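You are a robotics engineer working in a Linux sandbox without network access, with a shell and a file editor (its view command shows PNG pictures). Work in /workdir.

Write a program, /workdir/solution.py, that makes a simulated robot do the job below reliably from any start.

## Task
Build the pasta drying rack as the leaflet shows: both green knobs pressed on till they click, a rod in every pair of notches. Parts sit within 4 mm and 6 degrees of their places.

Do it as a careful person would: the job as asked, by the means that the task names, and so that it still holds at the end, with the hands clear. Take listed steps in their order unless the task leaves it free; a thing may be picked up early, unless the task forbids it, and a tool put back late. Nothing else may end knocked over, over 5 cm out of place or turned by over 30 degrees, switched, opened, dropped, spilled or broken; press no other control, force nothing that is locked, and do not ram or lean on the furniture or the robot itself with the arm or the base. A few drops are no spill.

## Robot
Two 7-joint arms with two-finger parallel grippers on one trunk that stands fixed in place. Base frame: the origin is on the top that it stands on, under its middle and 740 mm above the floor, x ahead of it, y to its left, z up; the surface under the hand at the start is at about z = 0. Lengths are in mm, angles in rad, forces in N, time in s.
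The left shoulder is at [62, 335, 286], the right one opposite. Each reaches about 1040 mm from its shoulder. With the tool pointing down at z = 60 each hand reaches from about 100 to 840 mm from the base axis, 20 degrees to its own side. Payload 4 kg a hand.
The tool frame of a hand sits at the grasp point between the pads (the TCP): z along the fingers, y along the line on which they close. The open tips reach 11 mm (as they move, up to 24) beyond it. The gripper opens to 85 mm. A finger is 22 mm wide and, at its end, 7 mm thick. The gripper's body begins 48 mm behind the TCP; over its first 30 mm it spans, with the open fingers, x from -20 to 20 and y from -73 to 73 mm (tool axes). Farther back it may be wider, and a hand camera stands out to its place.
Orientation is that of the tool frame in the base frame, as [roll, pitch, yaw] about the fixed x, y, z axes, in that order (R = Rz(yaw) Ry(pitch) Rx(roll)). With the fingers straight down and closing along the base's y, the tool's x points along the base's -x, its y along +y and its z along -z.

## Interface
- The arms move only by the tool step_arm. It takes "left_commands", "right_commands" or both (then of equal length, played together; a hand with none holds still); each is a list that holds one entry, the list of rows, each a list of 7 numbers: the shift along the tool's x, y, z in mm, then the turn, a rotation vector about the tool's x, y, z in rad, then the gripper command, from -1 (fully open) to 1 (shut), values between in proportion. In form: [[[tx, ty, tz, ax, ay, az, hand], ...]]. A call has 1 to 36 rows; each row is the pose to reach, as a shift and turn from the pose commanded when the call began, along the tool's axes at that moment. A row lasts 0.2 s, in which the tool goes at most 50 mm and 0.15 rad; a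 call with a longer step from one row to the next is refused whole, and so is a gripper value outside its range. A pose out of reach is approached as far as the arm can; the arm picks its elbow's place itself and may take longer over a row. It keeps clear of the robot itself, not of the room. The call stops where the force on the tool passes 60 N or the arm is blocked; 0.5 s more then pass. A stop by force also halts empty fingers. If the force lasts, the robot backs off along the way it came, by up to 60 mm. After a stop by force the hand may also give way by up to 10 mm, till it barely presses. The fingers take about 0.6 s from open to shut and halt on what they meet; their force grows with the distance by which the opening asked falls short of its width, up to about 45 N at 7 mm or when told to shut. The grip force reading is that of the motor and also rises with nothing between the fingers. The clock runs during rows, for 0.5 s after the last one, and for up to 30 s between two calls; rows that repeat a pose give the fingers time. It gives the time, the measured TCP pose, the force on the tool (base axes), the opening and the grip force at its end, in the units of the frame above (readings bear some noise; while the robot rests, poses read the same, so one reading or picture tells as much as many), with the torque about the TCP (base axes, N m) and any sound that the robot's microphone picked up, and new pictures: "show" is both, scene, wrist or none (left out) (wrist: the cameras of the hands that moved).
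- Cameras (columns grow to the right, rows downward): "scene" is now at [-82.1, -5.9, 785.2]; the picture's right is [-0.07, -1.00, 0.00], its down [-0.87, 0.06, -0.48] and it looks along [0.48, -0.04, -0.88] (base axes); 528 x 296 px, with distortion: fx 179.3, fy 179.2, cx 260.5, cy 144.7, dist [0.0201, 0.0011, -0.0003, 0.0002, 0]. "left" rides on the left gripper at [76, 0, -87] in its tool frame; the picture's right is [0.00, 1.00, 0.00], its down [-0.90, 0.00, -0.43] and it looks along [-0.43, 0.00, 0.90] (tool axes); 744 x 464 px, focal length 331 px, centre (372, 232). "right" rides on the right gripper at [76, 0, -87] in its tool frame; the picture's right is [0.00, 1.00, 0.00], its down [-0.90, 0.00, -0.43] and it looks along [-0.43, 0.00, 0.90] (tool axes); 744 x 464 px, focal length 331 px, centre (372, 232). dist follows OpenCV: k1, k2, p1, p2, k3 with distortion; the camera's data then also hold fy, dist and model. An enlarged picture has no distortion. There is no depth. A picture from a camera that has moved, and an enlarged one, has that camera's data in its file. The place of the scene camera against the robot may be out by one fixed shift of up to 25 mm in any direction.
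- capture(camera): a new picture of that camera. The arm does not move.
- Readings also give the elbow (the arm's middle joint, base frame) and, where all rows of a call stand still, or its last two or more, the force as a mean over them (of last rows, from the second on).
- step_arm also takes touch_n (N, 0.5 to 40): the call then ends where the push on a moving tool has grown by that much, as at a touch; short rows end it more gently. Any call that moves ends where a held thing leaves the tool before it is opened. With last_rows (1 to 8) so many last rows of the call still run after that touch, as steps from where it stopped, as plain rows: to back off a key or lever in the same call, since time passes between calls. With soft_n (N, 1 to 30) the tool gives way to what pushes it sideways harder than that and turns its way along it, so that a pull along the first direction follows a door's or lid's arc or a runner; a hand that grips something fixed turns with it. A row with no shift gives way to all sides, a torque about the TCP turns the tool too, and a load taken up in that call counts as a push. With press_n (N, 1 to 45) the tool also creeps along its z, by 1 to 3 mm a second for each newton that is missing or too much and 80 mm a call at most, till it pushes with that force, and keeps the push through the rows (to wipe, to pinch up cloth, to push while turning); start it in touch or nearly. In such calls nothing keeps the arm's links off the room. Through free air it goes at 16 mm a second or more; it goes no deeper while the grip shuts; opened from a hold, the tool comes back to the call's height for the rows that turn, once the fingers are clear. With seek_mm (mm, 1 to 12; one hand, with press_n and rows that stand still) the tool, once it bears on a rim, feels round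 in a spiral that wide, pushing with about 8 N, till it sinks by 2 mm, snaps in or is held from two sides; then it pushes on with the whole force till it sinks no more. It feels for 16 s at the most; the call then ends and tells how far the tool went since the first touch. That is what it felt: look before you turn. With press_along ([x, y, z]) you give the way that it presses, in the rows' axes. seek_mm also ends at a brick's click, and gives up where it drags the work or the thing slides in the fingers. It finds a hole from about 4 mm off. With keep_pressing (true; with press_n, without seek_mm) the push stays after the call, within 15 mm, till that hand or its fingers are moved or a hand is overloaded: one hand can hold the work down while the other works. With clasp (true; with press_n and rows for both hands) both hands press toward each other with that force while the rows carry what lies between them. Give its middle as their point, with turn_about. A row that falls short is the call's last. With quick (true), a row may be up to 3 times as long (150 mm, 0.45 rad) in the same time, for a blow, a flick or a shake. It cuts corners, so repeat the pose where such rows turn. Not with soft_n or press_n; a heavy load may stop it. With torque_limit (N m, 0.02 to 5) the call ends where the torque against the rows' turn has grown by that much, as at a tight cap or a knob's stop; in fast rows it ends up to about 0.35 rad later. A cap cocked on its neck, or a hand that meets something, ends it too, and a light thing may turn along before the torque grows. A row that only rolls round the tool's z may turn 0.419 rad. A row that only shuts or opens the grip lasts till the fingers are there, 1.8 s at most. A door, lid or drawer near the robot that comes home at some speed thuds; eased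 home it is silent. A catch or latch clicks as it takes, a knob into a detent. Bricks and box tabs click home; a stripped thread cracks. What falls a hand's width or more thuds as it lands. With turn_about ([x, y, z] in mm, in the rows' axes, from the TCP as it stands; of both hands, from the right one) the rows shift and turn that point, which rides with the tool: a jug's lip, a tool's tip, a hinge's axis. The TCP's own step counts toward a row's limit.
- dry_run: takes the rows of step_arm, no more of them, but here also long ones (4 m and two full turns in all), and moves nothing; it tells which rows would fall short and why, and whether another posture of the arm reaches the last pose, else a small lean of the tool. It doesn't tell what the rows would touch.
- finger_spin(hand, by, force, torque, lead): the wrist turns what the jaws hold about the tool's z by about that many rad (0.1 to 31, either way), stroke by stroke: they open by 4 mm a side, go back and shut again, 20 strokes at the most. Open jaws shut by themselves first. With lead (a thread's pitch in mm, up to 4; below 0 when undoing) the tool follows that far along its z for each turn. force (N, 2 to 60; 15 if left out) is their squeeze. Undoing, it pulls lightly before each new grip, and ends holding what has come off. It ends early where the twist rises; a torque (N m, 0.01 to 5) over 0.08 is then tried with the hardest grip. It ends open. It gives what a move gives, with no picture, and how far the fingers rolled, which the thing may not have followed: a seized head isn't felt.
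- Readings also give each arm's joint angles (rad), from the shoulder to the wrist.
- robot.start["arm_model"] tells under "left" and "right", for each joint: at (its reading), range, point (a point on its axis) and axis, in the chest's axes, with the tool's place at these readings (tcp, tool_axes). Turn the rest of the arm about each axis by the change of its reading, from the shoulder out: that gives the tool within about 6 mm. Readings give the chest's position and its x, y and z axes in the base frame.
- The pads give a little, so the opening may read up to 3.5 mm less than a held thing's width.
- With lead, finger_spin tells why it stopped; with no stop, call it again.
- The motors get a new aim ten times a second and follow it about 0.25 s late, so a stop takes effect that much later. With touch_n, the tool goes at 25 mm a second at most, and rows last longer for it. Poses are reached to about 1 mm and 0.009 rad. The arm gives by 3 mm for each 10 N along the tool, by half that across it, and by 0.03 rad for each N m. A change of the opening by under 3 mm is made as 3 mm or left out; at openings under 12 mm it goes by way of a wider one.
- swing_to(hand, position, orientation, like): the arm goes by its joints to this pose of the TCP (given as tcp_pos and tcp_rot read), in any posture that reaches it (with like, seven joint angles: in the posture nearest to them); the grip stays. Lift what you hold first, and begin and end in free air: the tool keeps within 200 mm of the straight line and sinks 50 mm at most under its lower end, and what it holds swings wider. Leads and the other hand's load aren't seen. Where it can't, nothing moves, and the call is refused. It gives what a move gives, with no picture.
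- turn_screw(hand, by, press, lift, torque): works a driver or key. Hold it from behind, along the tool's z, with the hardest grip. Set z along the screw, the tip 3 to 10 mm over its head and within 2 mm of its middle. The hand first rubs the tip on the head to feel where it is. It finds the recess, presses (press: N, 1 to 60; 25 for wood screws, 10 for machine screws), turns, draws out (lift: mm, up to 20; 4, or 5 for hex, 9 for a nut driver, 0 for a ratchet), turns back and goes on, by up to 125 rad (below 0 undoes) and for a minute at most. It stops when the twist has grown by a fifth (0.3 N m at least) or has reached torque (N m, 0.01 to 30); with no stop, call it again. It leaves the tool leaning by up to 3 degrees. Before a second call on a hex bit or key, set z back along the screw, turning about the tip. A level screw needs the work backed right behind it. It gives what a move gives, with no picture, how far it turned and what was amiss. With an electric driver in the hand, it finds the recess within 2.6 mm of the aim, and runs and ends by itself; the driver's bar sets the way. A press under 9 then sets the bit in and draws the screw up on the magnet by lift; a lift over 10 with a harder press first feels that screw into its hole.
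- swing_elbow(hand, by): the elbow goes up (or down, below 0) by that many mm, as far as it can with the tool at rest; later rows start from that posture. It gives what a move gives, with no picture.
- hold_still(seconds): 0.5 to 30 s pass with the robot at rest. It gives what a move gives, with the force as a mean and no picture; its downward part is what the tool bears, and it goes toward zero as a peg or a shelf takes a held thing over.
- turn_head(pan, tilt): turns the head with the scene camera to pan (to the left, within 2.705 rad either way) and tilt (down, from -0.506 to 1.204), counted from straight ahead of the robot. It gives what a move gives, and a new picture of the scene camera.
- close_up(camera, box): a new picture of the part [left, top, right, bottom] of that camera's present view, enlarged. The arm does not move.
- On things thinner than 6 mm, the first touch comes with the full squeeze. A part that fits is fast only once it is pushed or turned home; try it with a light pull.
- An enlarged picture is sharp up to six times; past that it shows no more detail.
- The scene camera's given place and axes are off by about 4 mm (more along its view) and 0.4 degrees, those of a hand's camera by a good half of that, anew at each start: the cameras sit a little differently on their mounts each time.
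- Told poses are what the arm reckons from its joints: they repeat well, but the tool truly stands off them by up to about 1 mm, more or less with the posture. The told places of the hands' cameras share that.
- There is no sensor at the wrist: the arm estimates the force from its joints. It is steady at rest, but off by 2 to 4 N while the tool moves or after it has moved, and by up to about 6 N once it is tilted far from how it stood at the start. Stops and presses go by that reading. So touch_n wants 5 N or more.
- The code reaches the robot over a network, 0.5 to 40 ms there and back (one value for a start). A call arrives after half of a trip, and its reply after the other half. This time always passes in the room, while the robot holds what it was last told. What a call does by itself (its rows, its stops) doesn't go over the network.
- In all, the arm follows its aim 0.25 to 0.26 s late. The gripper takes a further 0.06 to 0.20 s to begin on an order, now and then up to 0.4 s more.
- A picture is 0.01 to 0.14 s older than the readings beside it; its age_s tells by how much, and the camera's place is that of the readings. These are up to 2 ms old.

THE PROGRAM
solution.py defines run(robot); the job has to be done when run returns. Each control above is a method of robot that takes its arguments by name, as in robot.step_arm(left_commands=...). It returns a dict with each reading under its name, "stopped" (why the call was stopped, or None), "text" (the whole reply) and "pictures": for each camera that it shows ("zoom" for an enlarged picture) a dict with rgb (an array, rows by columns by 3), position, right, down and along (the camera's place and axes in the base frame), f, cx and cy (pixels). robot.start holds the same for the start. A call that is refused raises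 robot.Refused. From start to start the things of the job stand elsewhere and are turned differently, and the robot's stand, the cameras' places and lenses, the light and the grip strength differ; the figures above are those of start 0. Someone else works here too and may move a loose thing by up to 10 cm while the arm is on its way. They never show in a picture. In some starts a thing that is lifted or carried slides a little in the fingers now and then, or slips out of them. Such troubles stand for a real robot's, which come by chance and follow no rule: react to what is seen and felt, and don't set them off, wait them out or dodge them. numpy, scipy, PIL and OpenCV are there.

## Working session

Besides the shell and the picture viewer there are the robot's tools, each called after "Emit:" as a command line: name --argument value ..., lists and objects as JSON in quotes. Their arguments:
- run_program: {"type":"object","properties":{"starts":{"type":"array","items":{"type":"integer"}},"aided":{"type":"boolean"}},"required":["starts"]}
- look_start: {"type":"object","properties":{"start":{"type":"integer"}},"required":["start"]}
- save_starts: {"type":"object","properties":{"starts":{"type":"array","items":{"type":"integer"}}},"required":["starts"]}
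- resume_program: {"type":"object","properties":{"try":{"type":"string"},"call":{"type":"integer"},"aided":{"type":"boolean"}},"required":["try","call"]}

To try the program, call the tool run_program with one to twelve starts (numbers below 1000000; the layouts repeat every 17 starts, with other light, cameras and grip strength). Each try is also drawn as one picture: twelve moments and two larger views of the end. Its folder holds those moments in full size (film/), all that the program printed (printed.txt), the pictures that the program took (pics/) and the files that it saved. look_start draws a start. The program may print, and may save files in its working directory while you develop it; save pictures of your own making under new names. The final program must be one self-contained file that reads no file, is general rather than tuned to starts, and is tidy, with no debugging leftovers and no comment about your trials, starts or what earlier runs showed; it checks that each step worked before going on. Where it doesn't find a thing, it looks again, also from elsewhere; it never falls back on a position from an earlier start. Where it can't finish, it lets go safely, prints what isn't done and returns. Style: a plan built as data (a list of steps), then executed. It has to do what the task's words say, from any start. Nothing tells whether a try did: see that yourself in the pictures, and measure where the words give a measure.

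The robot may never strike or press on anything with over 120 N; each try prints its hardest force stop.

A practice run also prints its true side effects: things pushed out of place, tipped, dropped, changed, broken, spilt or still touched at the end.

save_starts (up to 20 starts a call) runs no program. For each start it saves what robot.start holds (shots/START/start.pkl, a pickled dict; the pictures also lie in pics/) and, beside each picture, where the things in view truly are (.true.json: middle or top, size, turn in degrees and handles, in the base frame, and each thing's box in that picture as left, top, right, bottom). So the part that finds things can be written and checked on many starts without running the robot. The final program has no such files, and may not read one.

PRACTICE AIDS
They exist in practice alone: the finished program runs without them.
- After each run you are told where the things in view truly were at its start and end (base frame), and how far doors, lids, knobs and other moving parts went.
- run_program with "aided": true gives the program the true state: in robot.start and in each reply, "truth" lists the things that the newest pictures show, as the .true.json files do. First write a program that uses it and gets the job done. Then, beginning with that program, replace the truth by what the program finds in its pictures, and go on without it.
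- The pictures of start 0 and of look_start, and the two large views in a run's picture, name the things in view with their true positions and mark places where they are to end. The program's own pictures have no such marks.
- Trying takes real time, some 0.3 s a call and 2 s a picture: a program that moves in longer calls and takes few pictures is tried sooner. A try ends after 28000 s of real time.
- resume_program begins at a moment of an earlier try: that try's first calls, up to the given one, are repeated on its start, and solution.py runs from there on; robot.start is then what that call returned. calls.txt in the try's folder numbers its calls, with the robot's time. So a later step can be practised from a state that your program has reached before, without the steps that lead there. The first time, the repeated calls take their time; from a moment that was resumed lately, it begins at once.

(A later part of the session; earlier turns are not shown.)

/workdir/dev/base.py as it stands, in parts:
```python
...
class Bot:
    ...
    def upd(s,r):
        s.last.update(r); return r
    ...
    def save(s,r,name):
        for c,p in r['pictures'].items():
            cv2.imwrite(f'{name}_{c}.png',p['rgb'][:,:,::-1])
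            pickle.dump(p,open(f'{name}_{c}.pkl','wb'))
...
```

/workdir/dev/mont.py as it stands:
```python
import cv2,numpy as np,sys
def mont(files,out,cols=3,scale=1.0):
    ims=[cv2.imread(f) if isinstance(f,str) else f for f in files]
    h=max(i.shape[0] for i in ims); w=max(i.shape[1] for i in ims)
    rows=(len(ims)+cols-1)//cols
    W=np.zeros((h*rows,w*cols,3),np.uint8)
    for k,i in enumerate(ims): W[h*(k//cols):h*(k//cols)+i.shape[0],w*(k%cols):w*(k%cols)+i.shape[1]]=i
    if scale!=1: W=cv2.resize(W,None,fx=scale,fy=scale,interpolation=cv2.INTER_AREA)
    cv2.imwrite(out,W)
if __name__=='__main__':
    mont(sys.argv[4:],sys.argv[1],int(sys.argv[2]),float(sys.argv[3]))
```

View /workdir/pics/a.png

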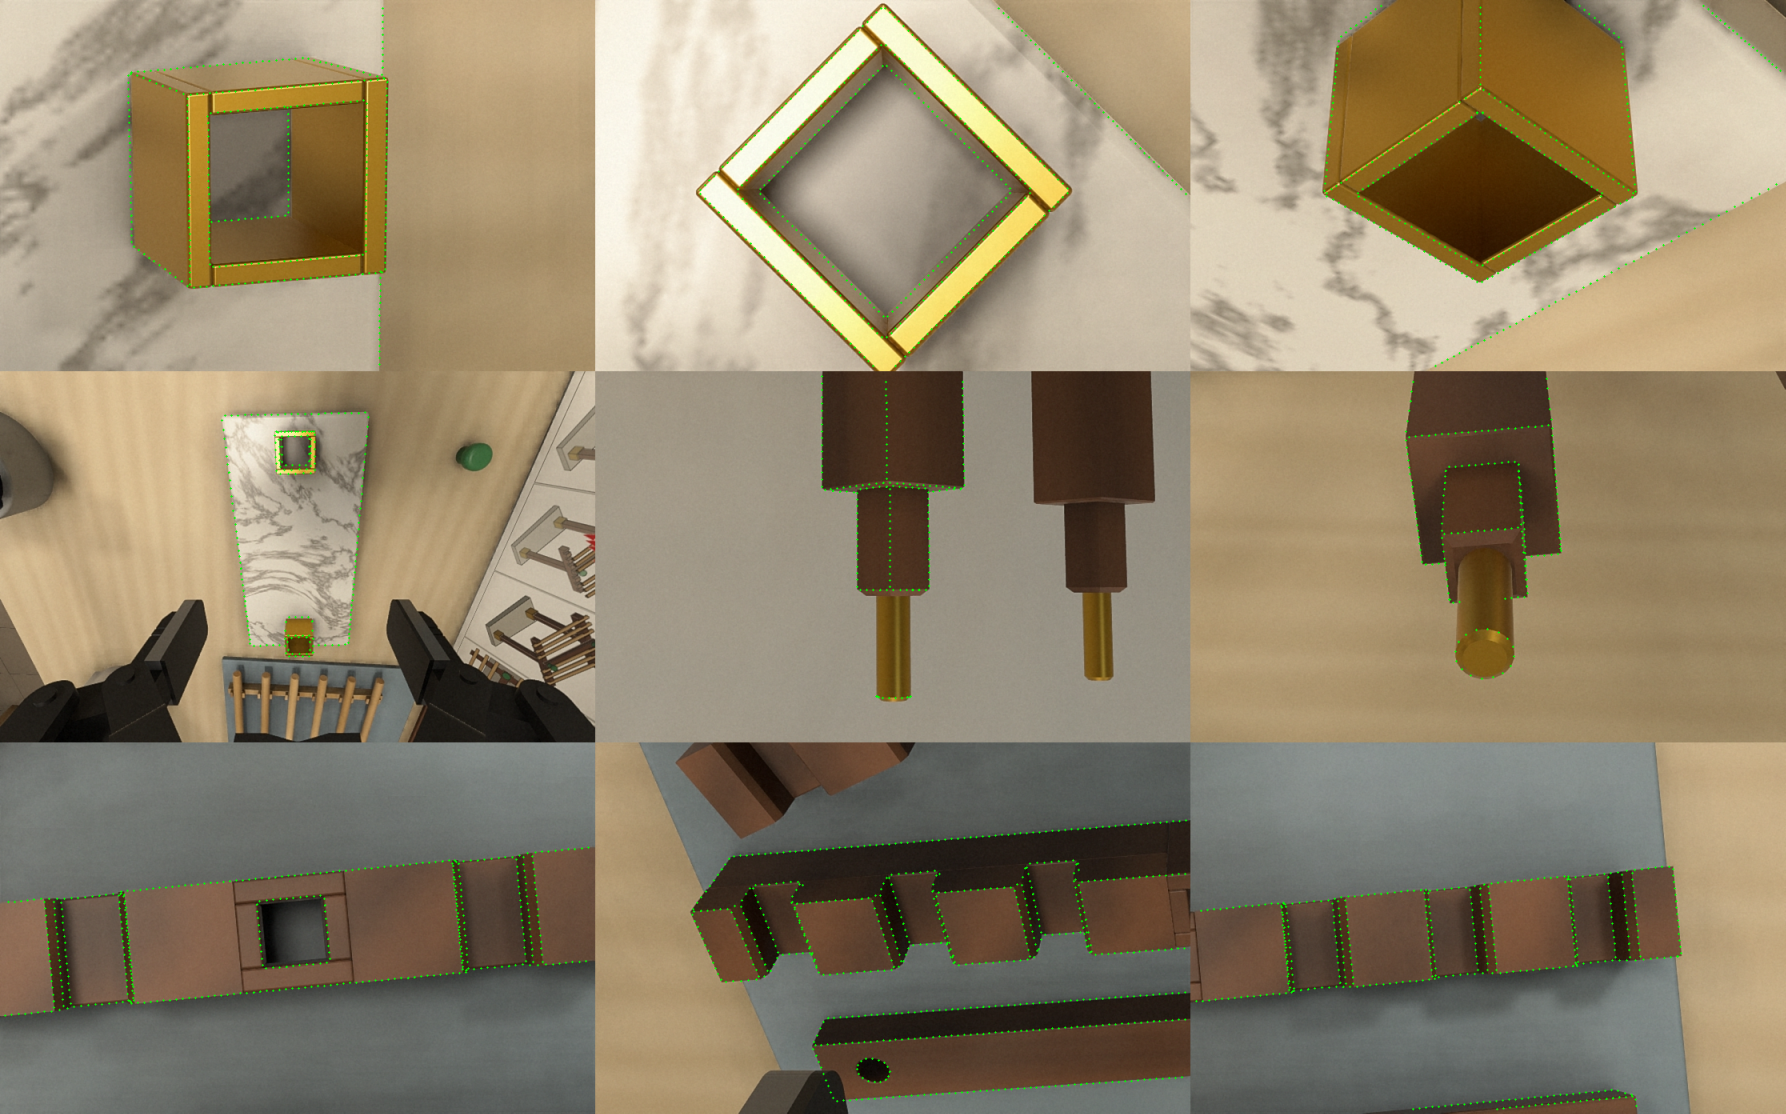

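```bash
cd /workdir; cat > dev/colours.py <<'EOF'
import numpy as np, cv2, pickle, json
from scipy.spatial.transform import Rotation as Rot
np.set_printoptions(precision=2,suppress=True,linewidth=200)
for i in range(17):
    d=pickle.load(open(f'shots/{i}/start.pkl','rb'))
    for c in ['left','right']:
        p=d['pictures'][c]; im=p['rgb'].astype(float); T=json.load(open(f'shots/{i}/pics/000_{c}.true.json'))['things']
        def col(P):
            D=np.array(P)-p['position']; z=D@p['along']; u=p['cx']+p['f']*(D@p['right'])/z; v=p['cy']+p['f']*(D@p['down'])/z
            ok=(u>1)&(u<742)&(v>1)&(v<280)
            if ok.sum()<len(u)*.5: return None
            return np.median(im[v[ok].astype(int),u[ok].astype(int)],0)
        def lc(x): l=np.log(x+4); return np.array([l[0]-l[1],l[1]-l[2],l.mean()])
        g=np.array([[x,y,0] for x in range(150,520,10) for y in np.arange(-300,300,10)+p['position'][1]])
        L=np.log(im[:280]+4).reshape(-1,3); F=np.c_[L[:,0]-L[:,1],L[:,1]-L[:,2],L.mean(1)]
        m=(F[:,1]>.15)&(F[:,2]>np.percentile(F[:,2],55)); tab=np.median(F[m],0)
        s=f'{i:2d}{c[0]} tab{tab}'; seen=set()
        for t in T:
            n=t['name'].split()[-1]
            if n in seen or 'size' not in t: continue
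            R=Rot.from_euler('z',t['yaw'],degrees=True).as_matrix(); C=np.array(t['centre']); l=np.linspace(-1,1,21)[:,None]
            P={'base':C+l*R[:,0]*70+[0,0,-6],'arm':C+l*R[:,1]*110+[0,0,10],'bar':C+l*R[:,0]*90+[0,0,6],'knob':C+l*[3,0,0]+[0,0,12],'rod':C+l*R[:,1]*100}.get(n)
            if t['name']=='rod board' or t['name']=='post board': P=C+l*R[:,0]*60+R[:,1]*15-[0,0,5]
            if P is None: continue
            x=col(P)
            if x is not None: seen.add(n); s+=f' {n}{lc(x)-tab}'
        print(s)
d=pickle.load(open(f'shots/0/start.pkl','rb'))
np.set_printoptions(precision=3,suppress=True,linewidth=200)
for h,m in d['arm_model'].items():
    P=np.array(m['point']+[m['tcp']]);A=np.array(m['axis']);A/=np.linalg.norm(A,axis=1)[:,None];R=np.array(m['tool_axes']).T
    for j in range(7):
        Q=Rot.from_rotvec(-A[j]*m['at'][j]).as_matrix(); P[j+1:]=(P[j+1:]-P[j])@Q.T+P[j]; A[j+1:]=A[j+1:]@Q.T; R=Q@R
    print(h);print(np.c_[P[:7],A]);print(P[7],R)
EOF
python3 dev/colours.py
```

```text
 0l tab[0.14 0.27 5.09] bar[ 0.17 -0.02 -0.68] rod[ 0.09  0.14 -0.  ] knob[-0.53  0.19 -0.57] board[-0.17 -0.24 -0.56]
 0r tab[0.11 0.25 5.15] base[-0.09 -0.17  0.33] rod[ 0.14  0.24 -0.21] knob[-0.66  0.26 -0.69] board[-0.17 -0.24 -0.56]
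 1l tab[0.18 0.28 5.13] base[-0.14 -0.19  0.3 ] arm[ 0.13 -0.   -0.75] bar[ 0.21  0.01 -0.77] knob[-0.53  0.23 -0.53]
 1r tab[0.2  0.23 5.17] rod[ 0.1   0.17 -0.3 ] board[-0.15 -0.24 -0.43]
 2l tab[0.2  0.28 5.17] base[-0.13 -0.18  0.3 ] bar[ 0.23  0.   -0.83] knob[-0.53  0.21 -0.47]
 2r tab[0.17 0.26 5.25] base[-0.16 -0.15  0.26] rod[0.03 0.08 0.06] knob[-0.6   0.27 -0.52] board[-0.15 -0.21 -0.36]
 3l tab[0.11 0.17 5.03] base[-0.08 -0.15  0.25] arm[ 0.15  0.02 -0.74] bar[ 0.18 -0.   -0.8 ] rod[ 0.11  0.18 -0.1 ] knob[-0.43  0.12 -0.25]
 3r tab[0.16 0.21 5.2 ] base[-0.08 -0.15  0.2 ] rod[ 0.08  0.12 -0.  ] knob[-0.64  0.26 -0.51] board[-0.18 -0.22 -0.34]
 4l tab[0.13 0.25 4.99] knob[-0.65  0.27 -0.6 ]
 4r tab[0.16 0.24 5.08] rod[ 0.13  0.2  -0.32] knob[-0.58  0.22 -0.48]
 5l tab[0.21 0.29 5.09] base[-0.09 -0.17  0.26] arm[ 0.17 -0.01 -0.75] bar[ 0.22  0.04 -0.85] knob[-0.63  0.28 -0.75]
 5r tab[0.19 0.28 5.09] rod[ 0.13  0.23 -0.42] knob[-0.65  0.28 -0.72]
 6l tab[0.12 0.27 5.14] base[-0.11 -0.18  0.29] arm[ 0.16 -0.03 -0.62] bar[ 0.21  0.01 -0.75] knob[-0.65  0.3  -0.76]
 6r tab[0.14 0.29 5.33] rod[ 0.17  0.23 -0.27]
 7l tab[0.16 0.24 5.01] base[-0.08 -0.15  0.26] arm[ 0.19  0.01 -0.82] bar[ 0.17  0.01 -0.86] knob[-0.58  0.23 -0.53]
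 7r tab[0.11 0.24 5.08] rod[ 0.12  0.19 -0.21]
 8l tab[0.18 0.28 5.07] base[-0.08 -0.14  0.2 ] arm[ 0.26  0.09 -1.04] bar[ 0.18  0.02 -0.76] knob[-0.3   0.06 -0.21]
 8r tab[0.19 0.27 5.25] rod[ 0.07  0.13 -0.07]
 9l tab[0.16 0.3  5.34] base[-0.16 -0.19  0.18] arm[ 0.16  0.03 -0.72] bar[ 0.24  0.04 -0.88] knob[-0.55  0.22 -0.72] board[ 0.2   0.04 -0.85]
 9r tab[0.19 0.32 5.2 ] rod[ 0.14  0.22 -0.44] knob[-0.7   0.32 -0.88]
10l tab[0.17 0.29 5.11] rod[ 0.07  0.13 -0.11] knob[-0.66  0.25 -0.69] board[-0.16 -0.21 -0.4 ]
10r tab[0.16 0.31 5.13] rod[0.08 0.11 0.01] board[-0.16 -0.22 -0.34]
11l tab[0.15 0.29 5.22] bar[ 0.15 -0.01 -0.63] knob[-0.43  0.14 -0.37]
11r tab[0.15 0.28 5.19] rod[ 0.06  0.1  -0.1 ] knob[-0.67  0.29 -0.6 ] board[-0.17 -0.24 -0.47]
12l tab[0.08 0.25 5.15] base[-0.1  -0.15  0.26] arm[ 0.2   0.03 -0.65] bar[ 0.21  0.05 -0.84] rod[ 0.09  0.17 -0.06] knob[-0.54  0.2  -0.56]
12r tab[0.15 0.28 5.11] rod[ 0.11  0.18 -0.1 ]
13l tab[0.19 0.27 5.08] base[-0.1  -0.16  0.29] arm[ 0.14 -0.03 -0.48] bar[ 0.18  0.   -0.72] knob[-0.6   0.28 -0.73] board[-0.13 -0.23 -0.34]
13r tab[0.15 0.26 5.36] base[-0.14 -0.26  0.19] rod[ 0.09  0.13 -0.1 ]
14l tab[0.18 0.27 5.19] base[-0.11 -0.15  0.29] bar[ 0.16 -0.01 -0.72] rod[ 0.1   0.16 -0.2 ] knob[-0.64  0.27 -0.68]
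14r tab[0.15 0.26 5.13] rod[ 0.13  0.21 -0.34]
15l tab[0.22 0.3  5.21] base[-0.09 -0.16  0.18] arm[ 0.15 -0.03 -0.84] bar[ 0.22  0.03 -0.87] knob[-0.38  0.13 -0.32]
15r tab[0.18 0.29 5.15] base[-0.07 -0.14  0.13] rod[ 0.12  0.19 -0.18]
16l tab[0.16 0.28 5.16] base[-0.1  -0.16  0.3 ] arm[ 0.12  0.   -0.57] bar[ 0.13 -0.05 -0.64] knob[-0.62  0.24 -0.54] board[ 0.16 -0.01 -0.64]
16r tab[0.17 0.29 5.22] base[-0.09 -0.16  0.23] rod[0.02 0.06 0.09] knob[-0.65  0.29 -0.6 ] board[-0.16 -0.22 -0.48]
left
[[  60.     330.    -128.3      0.       0.      -1.   ]
 [  60.039  335.366    0.       0.       1.       0.   ]
 [  59.906  341.75   210.41    -0.      -0.       1.   ]
 [  59.931  335.417  420.81     0.       1.       0.   ]
 [  59.914  329.062  629.228    0.      -0.       1.   ]
 [  59.967  328.809  735.174   -0.       1.       0.   ]
 [  59.995  328.647  902.674   -0.      -0.       1.   ]]
[  60.06   328.626 1044.674] [[-1. -0. -0.]
 [ 0. -1. -0.]
 [-0. -0.  1.]]
right
[[  60.    -330.    -128.3      0.       0.       1.   ]
 [  60.041 -335.366    0.      -0.       1.       0.   ]
 [  60.044 -341.749  210.366   -0.       0.      -1.   ]
 [  60.031 -335.364  420.821   -0.       1.       0.   ]
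 [  60.038 -329.009  629.236   -0.       0.      -1.   ]
 [  60.119 -328.907  735.209   -0.       1.       0.   ]
 [  60.124 -328.754  902.609    0.       0.      -1.   ]]
[  60.039 -328.775 1044.709] [[-1.  0. -0.]
 [-0. -1. -0.]
 [-0. -0.  1.]]
```

```bash
mkdir -p /workdir/src; cd /workdir; cat > src/a_geometry.py <<'EOF'
import itertools
from dataclasses import dataclass, field

import cv2
import numpy as np
from scipy.spatial.transform import Rotation

# ----------------------------------------------------------------------------
# Poses (4 x 4 matrices; mm and rad)
# ----------------------------------------------------------------------------

HANDS = ("left", "right")
X, Y, Z = np.eye(3)


def pose(position=(0, 0, 0), turn=(0, 0, 0)):
    """A pose from a position and a rotation vector or rotation matrix."""
    out = np.eye(4)
    turn = np.asarray(turn, float)
    out[:3, :3] = turn if turn.ndim == 2 else cv2.Rodrigues(turn)[0]
    out[:3, 3] = position
    return out


def shift(x=0.0, y=0.0, z=0.0):
    return pose((x, y, z))


def spin(axis, angle):
    return pose(turn=axis * angle)


def inverse(a):
    return pose(-a[:3, :3].T @ a[:3, 3], a[:3, :3].T)


def apply(a, points):
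    return np.asarray(points, float) @ a[:3, :3].T + a[:3, 3]


def turn_of(a):
    return Rotation.from_matrix(a[:3, :3]).as_rotvec()


def yaw_of(a):
    return float(np.arctan2(a[1, 0], a[0, 0]))


def gap(a, b):
    """The distance and the angle between two poses."""
    d = inverse(a) @ b
    return float(np.linalg.norm(d[:3, 3])), float(np.linalg.norm(turn_of(d)))


def blend(a, b, share):
    d = inverse(a) @ b
    return a @ pose(d[:3, 3] * share, turn_of(d) * share)


def unit(v):
    v = np.asarray(v, float)
    return v / np.maximum(np.linalg.norm(v, axis=-1, keepdims=True), 1e-9)


def wrap(angle):
    return (angle + np.pi) % (2 * np.pi) - np.pi


TOOL_DOWN = pose(turn=np.diag([-1.0, 1.0, -1.0]))
EOF
cat > src/c_kinematics.py <<'EOF'
# ----------------------------------------------------------------------------
# Arm kinematics
# ----------------------------------------------------------------------------

UPPER_ARM, FOREARM, WRIST_TO_TCP = 420.8, 314.4, 309.5


class Kinematics:
    """Forward and inverse kinematics of one arm, for many postures at once."""

    def __init__(self, model, chest):
        self.at = np.array(model["at"], float)
        self.low, self.high = np.array(model["range"], float).T
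        self.points = apply(chest, model["point"])
        self.axes = unit(np.array(model["axis"]) @ chest[:3, :3].T)
        tool_axes = Rotation.from_matrix(np.array(model["tool_axes"]).T).as_matrix()
        self.tool = chest @ pose(model["tcp"], tool_axes)
        self.cross = np.array([np.cross(np.eye(3), axis) for axis in self.axes])
        _, points, axes = self.forward(np.zeros((1, 7)))
        self.shoulder = np.r_[points[0, 0, :2], points[0, 1, 2]]
        self.sign = np.sign(axes[0].sum(axis=1))

    def forward(self, joints):
        """The tool poses and each joint's point and axis."""
        count = len(joints)
        turn, move = np.tile(np.eye(3), (count, 1, 1)), np.zeros((count, 3))
        points, axes = np.empty((count, 7, 3)), np.empty((count, 7, 3))
        for j, cross in enumerate(self.cross):
            points[:, j] = turn @ self.points[j] + move
            axes[:, j] = turn @ self.axes[j]
            angle = (joints[:, j] - self.at[j])[:, None, None]
            turn = turn @ (np.eye(3) + np.sin(angle) * cross + (1 - np.cos(angle)) * (cross @ cross))
            move = points[:, j] - turn @ self.points[j]
        tools = np.tile(np.eye(4), (count, 1, 1))
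        tools[:, :3, :3] = turn @ self.tool[:3, :3]
        tools[:, :3, 3] = turn @ self.tool[:3, 3] + move
        return tools, points, axes

    def polish(self, targets, joints, rounds=6):
        """The nearest postures that reach the targets, and whether they do."""
        joints = np.array(joints, float)
        for index in range(rounds + 1):
            tools, points, axes = self.forward(joints)
            twist = Rotation.from_matrix(targets[:, :3, :3] @ tools[:, :3, :3].transpose(0, 2, 1))
            error = np.c_[(targets[:, :3, 3] - tools[:, :3, 3]) / 300, twist.as_rotvec()]
            if index == rounds:
                return joints, np.linalg.norm(error, axis=1) < 0.003
            jac = np.concatenate([np.cross(axes, tools[:, None, :3, 3] - points) / 300, axes], axis=2)
            step = jac @ np.linalg.solve(jac.transpose(0, 2, 1) @ jac + 3e-4 * np.eye(6), error[..., None])
            joints += np.clip(step[..., 0], -0.35, 0.35)

    def guess(self, targets, swivel):
        """Elbow-up postures of the idealised arm, the elbow swung by swivel about the shoulder-wrist line."""
        reach = targets[:, :3, 3] - WRIST_TO_TCP * targets[:, :3, 2] - self.shoulder
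        length = np.linalg.norm(reach, axis=1, keepdims=True)
        along = reach / length
        up = unit(Z - along * along[:, 2:])
        swivel = np.reshape(swivel, (-1, 1))
        out = np.cos(swivel) * up + np.sin(swivel) * np.cross(along, up)
        cosine = np.clip((UPPER_ARM**2 + length**2 - FOREARM**2) / (2 * UPPER_ARM * length), -1, 0.9999)
        upper = cosine * along + np.sqrt(1 - cosine**2) * out
        fore = unit(reach - UPPER_ARM * upper)
        hinge = unit(np.cross(upper, fore))
        first = Rotation.from_matrix(np.stack([np.cross(hinge, upper), hinge, upper], axis=2))
        second = np.stack([np.cross(hinge, fore), hinge, fore], axis=1)
        last = second @ targets[:, :3, :3] @ np.diag([-1.0, -1.0, 1.0])
        bend = np.arccos(np.clip((upper * fore).sum(axis=1), -1, 1))
        return np.c_[self._ball(first.as_matrix(), True), bend, self._ball(last, False)] * self.sign

    @staticmethod
    def _ball(turn, untwisted_link):
        """z-y-z angles of a shoulder or wrist, on the branch that keeps the arm's links untwisted."""
        angles = np.c_[np.arctan2(turn[:, 1, 2], turn[:, 0, 2]), np.arccos(np.clip(turn[:, 2, 2], -1, 1)),
                       np.arctan2(turn[:, 2, 1], -turn[:, 2, 0])]
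        flip = np.abs(angles[:, 2 if untwisted_link else 0]) > 2.2
        angles[flip] = angles[flip] * [1, -1, 1] + [np.pi, 0, np.pi]
        return wrap(angles)

    def slack(self, joints):
        """How far each posture is from its nearest joint limit or from the stretched arm."""
        room = np.minimum(joints - self.low, self.high - joints)
        room[:, 3] = np.minimum(room[:, 3] * 1.5, joints[:, 3] - 0.35)
        return room.min(axis=1)

    def solve(self, targets, swivel):
        """Postures for the targets, and their slack (negative where there is none)."""
        joints, reached = self.polish(targets, self.guess(targets, swivel), rounds=4)
        return joints, np.where(reached, self.slack(joints), -1.0)
EOF
cat > /tmp/t.py <<'EOF'
exec(open('src/a_geometry.py').read()); exec(open('src/c_kinematics.py').read())
import pickle,time
np.set_printoptions(precision=2,suppress=True,linewidth=200)
for i in range(17):
    d=pickle.load(open(f'shots/{i}/start.pkl','rb')); print(i,d['left_joint angles'],d['right_joint angles'])
d=pickle.load(open(f'shots/0/start.pkl','rb'))
for h in HANDS:
    K=Kinematics(d['arm_model'][h],pose(d['chest position'],np.array(d['chest axes']).T))
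    print(K.shoulder,K.sign)
    T=np.array([shift(*d[h+'_tcp_pos'])@TOOL_DOWN]*7); t=time.time(); g=K.guess(T,np.linspace(-1.2,1.2,7)); q,s=K.solve(T,np.linspace(-1.2,1.2,7)); print(time.time()-t); print(np.c_[g,q,s,K.forward(q)[1][:,3]])
EOF
python3 /tmp/t.py
```

```text
0 [0.457, 0.504, -0.398, 0.979, 0.19, 1.688, 2.356] [2.026, -0.525, 1.236, 1.733, 0.496, 1.592, 2.314]
1 [0.787, 0.613, 0.061, 0.754, -0.037, 1.775, 2.398] [-0.412, 0.387, 0.403, 1.351, -0.15, 1.433, -2.332]
2 [0.197, 0.41, -0.51, 1.442, 0.202, 1.34, 2.424] [-0.789, 0.469, -1.611, 1.557, 0.469, 1.6, 2.33]
3 [-0.15, 0.302, -0.785, 1.421, 0.213, 1.504, 2.515] [-0.298, 0.262, -0.866, 1.501, 0.199, 1.471, 2.571]
4 [0.269, 0.609, -0.452, 1.026, 0.253, 1.555, 2.492] [0.627, 0.483, 1.164, 1.424, -0.443, 1.517, -2.623]
5 [-0.073, 0.295, -0.677, 1.475, 0.185, 1.436, 2.536] [-0.304, 0.504, -0.916, 1.401, 0.4, 1.428, 2.531]
6 [-0.597, 0.457, -1.449, 1.485, 0.456, 1.595, 2.314] [-0.463, 0.538, -1.087, 1.499, 0.48, 1.393, 2.491]
7 [0.016, 0.229, -0.499, 1.4, 0.108, 1.541, 2.637] [-0.45, 0.492, -0.995, 1.534, 0.421, 1.342, 2.555]
8 [-0.15, 0.349, -0.841, 1.454, 0.262, 1.454, 2.449] [-0.396, 0.522, -1.044, 1.41, 0.449, 1.461, 2.506]
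9 [-0.267, 0.215, -0.703, 1.723, 0.147, 1.257, 2.672] [0.033, 0.356, -0.66, 1.405, 0.216, 1.452, 2.449]
10 [0.525, 0.422, -0.14, 1.08, 0.058, 1.644, 2.492] [2.026, -0.712, 1.339, 1.745, 0.688, 1.587, 2.398]
11 [0.33, 0.389, -0.356, 1.293, 0.134, 1.482, 2.468] [0.738, 0.365, 1.271, 1.599, -0.351, 1.438, -2.58]
12 [0.312, 0.183, -0.405, 1.539, 0.073, 1.435, 2.421] [-0.763, 0.703, -1.508, 1.644, 0.705, 1.475, 2.332]
13 [-0.311, 0.393, -1.068, 1.471, 0.344, 1.48, 2.384] [-0.241, 0.279, -0.841, 1.466, 0.208, 1.485, 2.545]
14 [0.529, 0.449, -0.178, 1.051, 0.077, 1.646, 2.456] [0.501, 0.539, 1.065, 1.471, -0.473, 1.405, -2.56]
15 [-0.265, 0.426, -1.052, 1.503, 0.37, 1.429, 2.34] [-0.71, 0.597, -1.452, 1.459, 0.592, 1.597, 2.442]
16 [0.169, 0.209, 0.817, 1.511, -0.154, 1.485, -2.491] [0.874, 0.45, 0.002, 1.333, 0.0, 1.36, 2.269]
[ 59.67 330.12 285.8 ] [-1.  1.  1.  1.  1.  1.  1.]
0.0025806427001953125
[[  0.11   0.81  -1.57   0.99   0.9    1.96   1.91   0.15   0.83  -1.54   0.96   0.92   1.95   1.91   0.09 365.48 296.16 573.22]
 [  0.16   0.65  -1.16   0.99   0.61   1.81   2.07   0.19   0.68  -1.15   0.96   0.63   1.8    2.08   0.24 316.7  290.77 616.87]
 [  0.34   0.53  -0.65   0.99   0.31   1.71   2.27   0.35   0.54  -0.64   0.97   0.32   1.71   2.27   0.33 263.89 263.27 647.71]
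 [  0.66   0.48   0.     0.99   0.     1.68   2.48   0.66   0.48   0.     0.99  -0.     1.68   2.49   0.36 215.57 217.05 660.01]
 [  0.98   0.53   0.65   0.99  -0.31   1.71   2.7    0.98   0.51   0.65   1.01  -0.3    1.71   2.7    0.33 180.45 160.39 651.53]
 [  1.16   0.65   1.16   0.99  -0.61   1.81   2.89   1.18   0.63   1.18   1.02  -0.59   1.81   2.9    0.16 163.27 100.8  623.29]
 [  1.21   0.81   1.57   0.99  -0.9    1.96   3.06   1.25   0.79   1.59   1.02  -0.87   1.96   3.07  -0.01 167.79  47.3  578.38]]
[  59.93 -329.88  285.8 ] [ 1.  1. -1.  1. -1.  1. -1.]
0.001964092254638672
[[   1.26    0.74    2.05    1.71   -0.65    1.78   -2.37    1.31    0.72    2.11    1.73   -0.62    1.79   -2.36    0.25  147.17  -61.5   598.42]
 [   1.42    0.5     1.88    1.71   -0.48    1.6    -2.66    1.49    0.48    1.96    1.73   -0.44    1.6    -2.64    0.41   89.35 -130.78  655.72]
 [   1.57    0.25    1.71    1.71   -0.25    1.47   -2.98    1.71    0.23    1.86    1.73   -0.22    1.47   -2.97    0.08   59.18 -228.41  694.49]
 [   0.17    0.     -0.      1.71   -0.      1.43    2.97    0.17    0.      0.      1.71   -0.      1.43    2.97    0.08   62.82 -334.82  706.62]
 [  -1.22    0.25   -1.71    1.71    0.25    1.47    2.63   -1.11    0.26   -1.57    1.68    0.27    1.47    2.65    0.4    95.41 -428.24  693.65]
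 [  -1.07    0.5    -1.88    1.71    0.48    1.6     2.31   -1.01    0.51   -1.8     1.68    0.5     1.59    2.33    0.46  156.56 -507.58  655.13]
 [  -0.91    0.74   -2.05    1.71    0.65    1.78    2.02   -0.85    0.75   -1.99    1.68    0.69    1.77    2.04    0.28  234.68 -552.42  597.72]]
```

```bash
cd /workdir; cat dev/base.py src/a_geometry.py src/c_kinematics.py > solution.py; cat >> solution.py <<'EOF'
def run(robot):
    np.set_printoptions(precision=3,suppress=True,linewidth=200)
    b=Bot(robot); d=robot.start
    K={h:Kinematics(d['arm_model'][h],pose(d['chest position'],np.array(d['chest axes']).T)) for h in HANDS}
    def swing(h,T,sw=0):
        q,s=K[h].solve(T[None],sw); t0=b.last['time']
        try:
            r=b.upd(robot.swing_to(hand=h,position=T[:3,3].tolist(),orientation=Rotation.from_matrix(T[:3,:3]).as_euler('xyz').tolist(),like=q[0].tolist()))
        except robot.Refused as e:
            print('refused',e,q); return
        p,R=b.pose(h); print(h,'dt %.1f'%(r['time']-t0),r['stopped'],'want',q[0],s,'got',r[h+'_joint angles'],'err',p-T[:3,3],turn_of(inverse(T)@pose(p,R)), r[h+'_force']); return r
    r=swing('right',shift(368,-330,400)@TOOL_DOWN,0.0); 
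    if r: print(r['text'])
    swing('right',shift(400,-400,400)@spin(Z,-.5)@TOOL_DOWN)
    swing('right',shift(145,-650,400)@spin(Z,-1.3)@TOOL_DOWN)
    swing('left',shift(400,330,400)@TOOL_DOWN)
    swing('left',shift(145,650,400)@spin(Z,1.3)@TOOL_DOWN)
    for i,(p,t) in enumerate([(0,1.0),(1.3,.7),(-1.3,.7)]):
        r=robot.turn_head(pan=p,tilt=t); b.save(r,f'room{i}')
    robot.turn_head(pan=0,tilt=1.0)
    swing('left',shift(330,130,330)@spin(Z,0)@TOOL_DOWN)
    swing('right',shift(330,-330,400)@spin(Z,0)@TOOL_DOWN)
    swing('right',shift(330,-200,380)@spin(Z,1.57)@spin(Y,-1.0)@TOOL_DOWN)
    b.upd(robot.hold_still(seconds=1)); b.save(robot.capture(camera='right'),'hand0')
    b.move('left',b.pose('left')[0],g=0.45); b.upd(robot.hold_still(seconds=1))
    swing('left',shift(330,130,330)@spin(Z,1.57)@TOOL_DOWN)
    b.upd(robot.hold_still(seconds=1)); b.save(robot.capture(camera='right'),'hand1')
    swing('left',shift(330,130,330)@spin(Z,-1.57)@TOOL_DOWN)
    swing('left',shift(330,130,330)@spin(Z,-1.57)@TOOL_DOWN,-.3)
    b.upd(robot.hold_still(seconds=1)); b.save(robot.capture(camera='right'),'hand2')
    swing('left',shift(330,30,300)@spin(Z,0)@TOOL_DOWN)
    def cam():
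        r=robot.capture(camera='left'); p=r['pictures']['left']; return pose(p['position'],Rotation.from_matrix(np.array([p['right'],p['down'],p['along']]).T).as_matrix())
    for k in range(3):
        r=b.upd(robot.hold_still(seconds=.5)); print(r['left_tcp_pos'],r['left_tcp_rot'],r['left_force'])
    print(robot.capture(camera='left').keys())
    for row in [[.3,0,0,0,0,0]]*4+[[-.3,0,0,0,0,0]]*5+[[0,.3,0,0,0,0]]*4+[[0,-.3,0,0,0,0]]*4+[[0,0,0,0,.002,0]]*4+[[0,0,0,0,-.002,0]]*5+[[0,0,0,0,0,.002]]*4+[[0,0,0,0,0,-.002]]*5+[[0,0,0,0,0,0]]*2+[[0,0,5,0,0,0]]*3+[[0,0,-5,0,0,0]]*3:
        r=b.upd(robot.step_arm(left_commands=[[row+[.45]]*2])); print(row,r['left_tcp_pos'],r['left_tcp_rot'],r['left_force'],r['left_elbow'])
EOF
```

```text
(no output)
```

Emit:
run_program --starts '[0]'

```text
start 0: the program ran to its end; ended at 189 s after 71 calls; force stops 0; side effects: none; picture: runs/004_start0/film.png
truly, at the start (base frame, mm): marble rack base middle [307.0, -72.0, 26.0], turned -85.0 degrees; rack post middle [436.0, 384.0, 133.0], turned -85.0 degrees; notched arm middle [204.0, 275.0, 21.0], turned -154.0 degrees; rack post middle [443.0, 310.0, 133.0], turned -85.0 degrees; notched arm middle [290.0, 276.0, 21.0], turned 5.0 degrees; tie bar middle [347.0, 281.0, 14.0], turned -85.0 degrees; drying rod middle [235.0, -394.0, 26.0], turned 180.0 degrees; drying rod middle [275.0, -394.0, 26.0], turned 180.0 degrees; drying rod middle [315.0, -394.0, 26.0], turned 180.0 degrees; drying rod middle [355.0, -394.0, 26.0], turned 180.0 degrees; drying rod middle [395.0, -394.0, 26.0], turned 180.0 degrees; drying rod middle [435.0, -394.0, 26.0], turned 180.0 degrees; green knob middle [467.0, 38.0, 13.0], turned 34.0 degrees; green knob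 middle [498.0, 186.0, 21.0], turned 74.0 degrees; drying rack leaflet middle [631.0, -83.0, 133.0], turned -90.0 degrees; rod board middle [359.0, -394.0, 13.0], turned -90.0 degrees
truly, at the end (base frame, mm): marble rack base middle [307.0, -72.0, 26.0], turned -85.0 degrees; rack post middle [436.0, 384.0, 133.0], turned -85.0 degrees; notched arm middle [204.0, 275.0, 21.0], turned -154.0 degrees; rack post middle [443.0, 310.0, 133.0], turned -85.0 degrees; notched arm middle [290.0, 276.0, 21.0], turned 5.0 degrees; tie bar middle [347.0, 281.0, 14.0], turned -85.0 degrees; drying rod middle [235.0, -394.0, 26.0], turned 180.0 degrees; drying rod middle [275.0, -394.0, 26.0], turned 180.0 degrees; drying rod middle [315.0, -394.0, 26.0], turned 180.0 degrees; drying rod middle [355.0, -394.0, 26.0], turned 180.0 degrees; drying rod middle [395.0, -394.0, 26.0], turned 180.0 degrees; drying rod middle [435.0, -394.0, 26.0], turned 180.0 degrees; green knob middle [467.0, 38.0, 13.0], turned 34.0 degrees; green knob middle [498.0, 186.0, 21.0], turned 74.0 degrees; drying rack leaflet middle [631.0, -83.0, 133.0], turned -90.0 degrees; post board middle [340.0, 280.0, 13.0], turned -85.0 degrees
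0.4, 2.3, 0.6] [136.1, 261.2, 693.9]
[0, 0, 0, 0, 0.002, 0] [330.5, 30.2, 299.4] [3.138, -0.009, -3.142] [1.1, 3.4, 0.4] [136.9, 260.2, 693.1]
[0, 0, 0, 0, 0.002, 0] [330.4, 30.2, 299.4] [3.138, -0.009, -3.142] [1.2, 3.4, 0.4] [136.9, 260.2, 693.1]
[0, 0, 0, 0, -0.002, 0] [330.5, 30.2, 299.4] [3.138, -0.009, -3.142] [1.2, 3.4, 0.4] [136.9, 260.2, 693.1]
[0, 0, 0, 0, -0.002, 0] [330.4, 30.2, 299.4] [3.138, -0.009, -3.142] [1.2, 3.4, 0.4] [136.9, 260.2, 693.1]
[0, 0, 0, 0, -0.002, 0] [330.3, 30.2, 299.5] [3.138, 0.0, -3.142] [1.1, 3.5, 0.4] [136.1, 261.0, 694.1]
[0, 0, 0, 0, -0.002, 0] [330.3, 30.2, 299.4] [3.138, 0.0, -3.142] [1.0, 3.5, 0.4] [136.1, 261.0, 694.1]
[0, 0, 0, 0, -0.002, 0] [330.3, 30.2, 299.4] [3.138, 0.0, -3.142] [1.0, 3.5, 0.5] [136.1, 261.0, 694.1]
[0, 0, 0, 0, 0, 0.002] [330.3, 30.2, 299.4] [3.138, 0.0, -3.142] [1.1, 3.5, 0.4] [136.1, 261.0, 694.1]
[0, 0, 0, 0, 0, 0.002] [330.3, 30.2, 299.4] [3.138, 0.0, -3.142] [1.1, 3.5, 0.4] [136.1, 261.0, 694.1]
[0, 0, 0, 0, 0, 0.002] [330.3, 30.2, 299.4] [3.138, 0.0, -3.142] [1.0, 3.5, 0.4] [136.1, 261.0, 694.1]
[0, 0, 0, 0, 0, 0.002] [330.3, 30.2, 299.4] [3.138, 0.0, 3.132] [1.2, 3.4, 0.6] [136.1, 261.0, 694.1]
[0, 0, 0, 0, 0, -0.002] [330.3, 30.2, 299.4] [3.138, 0.0, 3.132] [1.2, 3.3, 0.6] [136.1, 261.0, 694.1]
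[0, 0, 0, 0, 0, -0.002] [330.3, 30.2, 299.4] [3.138, 0.0, 3.132] [1.2, 3.4, 0.6] [136.1, 261.0, 694.1]
[0, 0, 0, 0, 0, -0.002] [330.3, 30.2, 299.3] [3.138, 0.0, -3.141] [0.8, 3.2, 0.6] [136.1, 261.0, 694.1]
[0, 0, 0, 0, 0, -0.002] [330.3, 30.2, 299.3] [3.138, 0.0, -3.141] [0.9, 3.2, 0.6] [136.1, 261.0, 694.1]
[0, 0, 0, 0, 0, -0.002] [330.3, 30.2, 299.3] [3.138, 0.0, -3.141] [0.9, 3.2, 0.6] [136.1, 261.0, 694.1]
[0, 0, 0, 0, 0, 0] [330.3, 30.2, 299.3] [3.138, 0.0, -3.141] [0.9, 3.2, 0.7] [136.1, 261.0, 694.1]
[0, 0, 0, 0, 0, 0] [330.3, 30.2, 299.3] [3.138, 0.0, -3.141] [0.8, 3.2, 0.6] [136.1, 261.0, 694.1]
[0, 0, 5, 0, 0, 0] [330.6, 30.0, 294.9] [3.138, 0.0, -3.141] [0.9, 3.6, 1.7] [136.8, 260.1, 693.9]
[0, 0, 5, 0, 0, 0] [330.4, 30.2, 289.5] [3.136, 0.0, -3.141] [0.6, 3.2, 1.8] [138.0, 259.1, 693.2]
[0, 0, 5, 0, 0, 0] [330.3, 29.8, 284.9] [3.138, 0.0, -3.141] [1.1, 3.3, 1.9] [139.0, 258.0, 693.1]
[0, 0, -5, 0, 0, 0] [330.4, 29.9, 290.3] [3.138, 0.0, -3.141] [1.5, 3.0, 0.1] [137.9, 258.8, 693.1]
[0, 0, -5, 0, 0, 0] [330.4, 29.9, 295.2] [3.138, 0.0, -3.141] [1.2, 2.6, 0.0] [137.0, 260.1, 693.9]
[0, 0, -5, 0, 0, 0] [330.3, 30.0, 300.2] [3.138, 0.0, -3.141] [0.3, 2.5, -0.3] [136.0, 260.9, 694.0]
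```

```bash
cd /workdir/runs/004_start0; head -75 printed.txt | cut -c1-260; python3 ../../dev/mont.py ../../pics/a.png 3 0.85 room0_scene.png room1_scene.png room2_scene.png hand0_right.png hand1_right.png hand2_right.png
```

```text
right dt 14.5 None want [-0.003 -0.015  0.002  1.576  0.     1.58  -3.137] [-0.083] got [-1.925, -0.464, -1.222, 1.553, -0.445, 1.738, -2.48] err [ 0.1 -0.1  0. ] [-0.002 -0.004  0.   ] [0.8, -0.9, -0.7]
time: 14.5
left_tcp_pos: [459.3, 21.2, 383.8]
left_tcp_rot: [-3.141, 0.0, 3.141]
left_force: [0.0, 0.0, 0.0]
left_moment: [0.01, 0.0, 0.05]
left_width: 85.2
left_grip_force: 0.0
left_joint angles: [0.456, 0.504, -0.398, 0.979, 0.19, 1.688, 2.356]
left_elbow: [243.1, 246.9, 655.1]
right_tcp_pos: [368.1, -330.1, 400.0]
right_tcp_rot: [3.14, 0.004, -3.142]
right_force: [0.8, -0.9, -0.7]
right_moment: [-0.1, 0.1, -0.03]
right_width: 85.2
right_grip_force: 0.0
right_joint angles: [-1.925, -0.464, -1.222, 1.553, -0.445, 1.738, -2.48]
right_elbow: [118.1, -145.0, 658.8]
chest position: [-0.2, 0.1, 285.8]
chest axes: [[1.0, 0.0, 0.0], [0.0, 1.0, 0.0], [0.0, 0.0, 1.0]]
head pan, tilt: [-0.075, 1.066]
right dt 16.1 None want [-0.206  0.078  0.002  1.479 -0.     1.584  2.849] [0.205] got [-0.257, 0.08, -0.058, 1.477, 0.007, 1.587, 2.838] err [0.1 0.1 0.4] [0.004 0.    0.003] [0.3, 0.0, -0.4]
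right dt 17.6 None want [-1.313  0.04   0.002  1.52  -0.     1.581 -3.126] [-0.072] got [-0.194, 0.033, 1.182, 1.548, -0.03, 1.581, -3.063] err [ 0.5  0.1 -0.5] [ 0.002 -0.    -0.004] [1.7, 0.3, 1.8]
left dt 3.7 None want [-0.002  0.062  0.002  1.497 -0.     1.583  3.145] [-0.091] got [-0.681, 0.108, -0.759, 1.478, 0.072, 1.585, 3.068] err [ 0.1 -0.1 -0.2] [0.004 0.    0.002] [0.9, -0.5, 1.3]
left dt 18.2 None want [-1.312  0.04   0.002  1.521 -0.     1.581 -3.127] [-0.073] got [-0.237, 0.033, 1.133, 1.546, -0.026, 1.583, -3.07] err [ 0.5 -0.4 -0.3] [-0.004  0.002  0.001] [1.9, 2.2, 0.6]
left dt 24.4 None want [ 0.635  0.069  0.002  1.713 -0.     1.359  2.508] [0.546] got [0.482, 0.07, -0.162, 1.714, 0.009, 1.354, 2.492] err [ 0.2  0.  -0.1] [ 0.004 -0.002 -0.006] [1.7, 3.6, 1.3]
right dt 4.9 None want [-0.002 -0.105  0.003  1.659  0.     1.588 -3.137] [-0.082] got [-0.51, -0.106, -0.431, 1.649, -0.045, 1.59, -3.06] err [-0.1  0.1  0.1] [-0.002  0.    -0.002] [-0.1, -0.7, 0.1]
right dt 7.0 None want [-0.453  0.067  0.002  2.032 -0.859  1.617 -0.89 ] [0.425] got [-0.443, 0.066, 0.014, 2.033, -0.859, 1.618, -0.89] err [-0.3 -0.4  0.2] [ 0.    -0.002  0.002] [2.0, 0.5, -2.4]
left dt 5.1 None want [ 0.635  0.069  0.002  1.713 -0.     1.359  0.938] [0.683] got [0.534, 0.072, -0.105, 1.712, 0.003, 1.358, 0.93] err [ 0.3  0.1 -0.3] [-0.002  0.004 -0.003] [1.0, 0.1, -1.0]
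left dt 9.7 None want [ 0.635  0.069  0.002  1.714 -0.     1.359 -2.205] [0.683] got [0.641, 0.068, 0.01, 1.716, -0.005, 1.358, -2.201] err [ 0.2 -0.2 -0.5] [ 0.002 -0.004 -0.   ] [-0.1, 0.0, 1.0]
left dt 3.8 None want [-0.422  0.261 -1.31   1.687  0.256  1.392 -2.497] [0.557] got [-0.363, 0.218, -1.199, 1.686, 0.206, 1.384, -2.443] err [ 0.1 -0.1 -0.1] [ 0.004  0.004 -0.002] [-1.4, 0.9, -0.9]
left dt 14.4 None want [ 0.835  0.243  0.001  1.601 -0.     1.298  2.307] [0.744] got [0.794, 0.246, -0.054, 1.6, 0.017, 1.3, 2.29] err [-0.2  0.1 -0.3] [-0.004  0.    -0.001] [0.0, 2.0, 0.5]
[329.7, 30.1, 299.7] [3.138, 0.0, -3.141] [0.0, 2.0, 0.5]
[329.7, 30.1, 299.7] [3.138, 0.0, -3.141] [0.0, 2.0, 0.5]
[329.7, 30.1, 299.7] [3.138, 0.0, -3.141] [0.0, 1.9, 0.5]
dict_keys(['stopped', 'text', 'taken', 'pictures'])
[0.3, 0, 0, 0, 0, 0] [329.7, 30.1, 299.7] [3.138, 0.0, -3.141] [0.0, 2.0, 0.5] [135.0, 261.0, 694.0]
[0.3, 0, 0, 0, 0, 0] [329.8, 30.1, 299.7] [3.138, 0.0, -3.141] [0.0, 2.0, 0.5] [135.0, 261.0, 694.0]
[0.3, 0, 0, 0, 0, 0] [329.7, 30.1, 299.7] [3.138, 0.0, -3.141] [0.0, 2.0, 0.5] [135.0, 261.0, 694.0]
[0.3, 0, 0, 0, 0, 0] [328.6, 30.3, 299.5] [3.138, 0.0, -3.141] [1.0, 2.4, 0.9] [135.0, 261.0, 694.0]
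[-0.3, 0, 0, 0, 0, 0] [328.6, 30.3, 299.4] [3.138, 0.0, -3.141] [1.0, 2.4, 0.8] [135.0, 261.0, 694.0]
[-0.3, 0, 0, 0, 0, 0] [328.6, 30.3, 299.5] [3.138, 0.0, -3.141] [1.1, 2.4, 0.8] [135.0, 261.0, 694.0]
[-0.3, 0, 0, 0, 0, 0] [330.0, 30.1, 299.6] [3.138, 0.0, -3.141] [0.6, 2.2, 0.9] [135.0, 261.0, 694.0]
[-0.3, 0, 0, 0, 0, 0] [329.9, 30.1, 299.6] [3.138, 0.0, -3.141] [0.7, 2.2, 0.9] [135.0, 261.0, 694.0]
[-0.3, 0, 0, 0, 0, 0] [329.9, 30.1, 299.6] [3.138, 0.0, -3.141] [0.7, 2.2, 0.9] [135.0, 261.0, 694.0]
[0, 0.3, 0, 0, 0, 0] [329.9, 30.1, 299.6] [3.138, 0.0, -3.141] [0.7, 2.2, 0.9] [135.0, 261.0, 694.0]
[0, 0.3, 0, 0, 0, 0] [329.9, 30.1, 299.6] [3.138, 0.0, -3.141] [0.7, 2.3, 0.9] [135.0, 261.0, 694.0]
[0, 0.3, 0, 0, 0, 0] [330.8, 31.4, 299.6] [3.138, 0.0, -3.141] [0.2, 1.8, 1.1] [135.0, 261.0, 694.0]
[0, 0.3, 0, 0, 0, 0] [330.7, 31.3, 299.6] [3.138, 0.0, -3.141] [0.2, 1.8, 1.0] [135.0, 261.0, 694.0]
[0, -0.3, 0, 0, 0, 0] [330.7, 31.3, 299.6] [3.138, 0.0, -3.141] [0.2, 1.8, 1.1] [135.0, 261.0, 694.0]
[0, -0.3, 0, 0, 0, 0] [330.7, 31.3, 299.6] [3.138, 0.0, -3.141] [0.1, 1.8, 1.1] [135.0, 261.0, 694.0]
[0, -0.3, 0, 0, 0, 0] [330.7, 30.2, 300.5] [3.138, 0.0, -3.141] [0.4, 2.3, 0.6] [136.1, 261.2, 693.9]
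[0, -0.3, 0, 0, 0, 0] [330.7, 30.2, 300.6] [3.138, 0.0, -3.141] [0.4, 2.3, 0.6] [136.1, 261.2, 693.9]
[0, 0, 0, 0, 0.002, 0] [330.7, 30.2, 300.6] [3.138, 0.0, -3.141] [0.5, 2.3, 0.6] [136.1, 261.2, 693.9]
[0, 0, 0, 0, 0.002, 0] [330.7, 30.2, 300.5] [3.138, 0.0, -3.141] [0.4, 2.3, 0.6] [136.1, 261.2, 693.9]
[0, 0, 0, 0, 0.002, 0] [330.5, 30.2, 299.4] [3.138, -0.009, -3.142] [1.1, 3.4, 0.4] [136.9, 260.2, 693.1]
[0, 0, 0, 0, 0.002, 0] [330.4, 30.2, 299.4] [3.138, -0.009, -3.142] [1.2, 3.4, 0.4] [136.9, 260.2, 693.1]
[0, 0, 0, 0, -0.002, 0] [330.5, 30.2, 299.4] [3.138, -0.009, -3.142] [1.2, 3.4, 0.4] [136.9, 260.2, 693.1]
[0, 0, 0, 0, -0.002, 0] [330.4, 30.2, 299.4] [3.138, -0.009, -3.142] [1.2, 3.4, 0.4] [136.9, 260.2, 693.1]
[0, 0, 0, 0, -0.002, 0] [330.3, 30.2, 299.5] [3.138, 0.0, -3.142] [1.1, 3.5, 0.4] [136.1, 261.0, 694.1]
[0, 0, 0, 0, -0.002, 0] [330.3, 30.2, 299.4] [3.138, 0.0, -3.142] [1.0, 3.5, 0.4] [136.1, 261.0, 694.1]
[0, 0, 0, 0, -0.002, 0] [330.3, 30.2, 299.4] [3.138, 0.0, -3.142] [1.0, 3.5, 0.5] [136.1, 261.0, 694.1]
[0, 0, 0, 0, 0, 0.002] [330.3, 30.2, 299.4] [3.138, 0.0, -3.142] [1.1, 3.5, 0.4] [136.1, 261.0, 694.1]
[0, 0, 0, 0, 0, 0.002] [330.3, 30.2, 299.4] [3.138, 0.0, -3.142] [1.1, 3.5, 0.4] [136.1, 261.0, 694.1]
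[0, 0, 0, 0, 0, 0.002] [330.3, 30.2, 299.4] [3.138, 0.0, -3.142] [1.0, 3.5, 0.4] [136.1, 261.0, 694.1]
[0, 0, 0, 0, 0, 0.002] [330.3, 30.2, 299.4] [3.138, 0.0, 3.132] [1.2, 3.4, 0.6] [136.1, 261.0, 694.1]
[0, 0, 0, 0, 0, -0.002] [330.3, 30.2, 299.4] [3.138, 0.0, 3.132] [1.2, 3.3, 0.6] [136.1, 261.0, 694.1]
[0, 0, 0, 0, 0, -0.002] [330.3, 30.2, 299.4] [3.138, 0.0, 3.132] [1.2, 3.4, 0.6] [136.1, 261.0, 694.1]
[0, 0, 0, 0, 0, -0.002] [330.3, 30.2, 299.3] [3.138, 0.0, -3.141] [0.8, 3.2, 0.6] [136.1, 261.0, 694.1]
[0, 0, 0, 0, 0, -0.002] [330.3, 30.2, 299.3] [3.138, 0.0, -3.141] [0.9, 3.2, 0.6] [136.1, 261.0, 694.1]
[0, 0, 0, 0, 0, -0.002] [330.3, 30.2, 299.3] [3.138, 0.0, -3.141] [0.9, 3.2, 0.6] [136.1, 261.0, 694.1]
[0, 0, 0, 0, 0, 0] [330.3, 30.2, 299.3] [3.138, 0.0, -3.141] [0.9, 3.2, 0.7] [136.1, 261.0, 694.1]
[0, 0, 0, 0, 0, 0] [330.3, 30.2, 299.3] [3.138, 0.0, -3.141] [0.8, 3.2, 0.6] [136.1, 261.0, 694.1]
[0, 0, 5, 0, 0, 0] [330.6, 30.0, 294.9] [3.138, 0.0, -3.141] [0.9, 3.6, 1.7] [136.8, 260.1, 693.9]
[0, 0, 5, 0, 0, 0] [330.4, 30.2, 289.5] [3.136, 0.0, -3.141] [0.6, 3.2, 1.8] [138.0, 259.1, 693.2]
```

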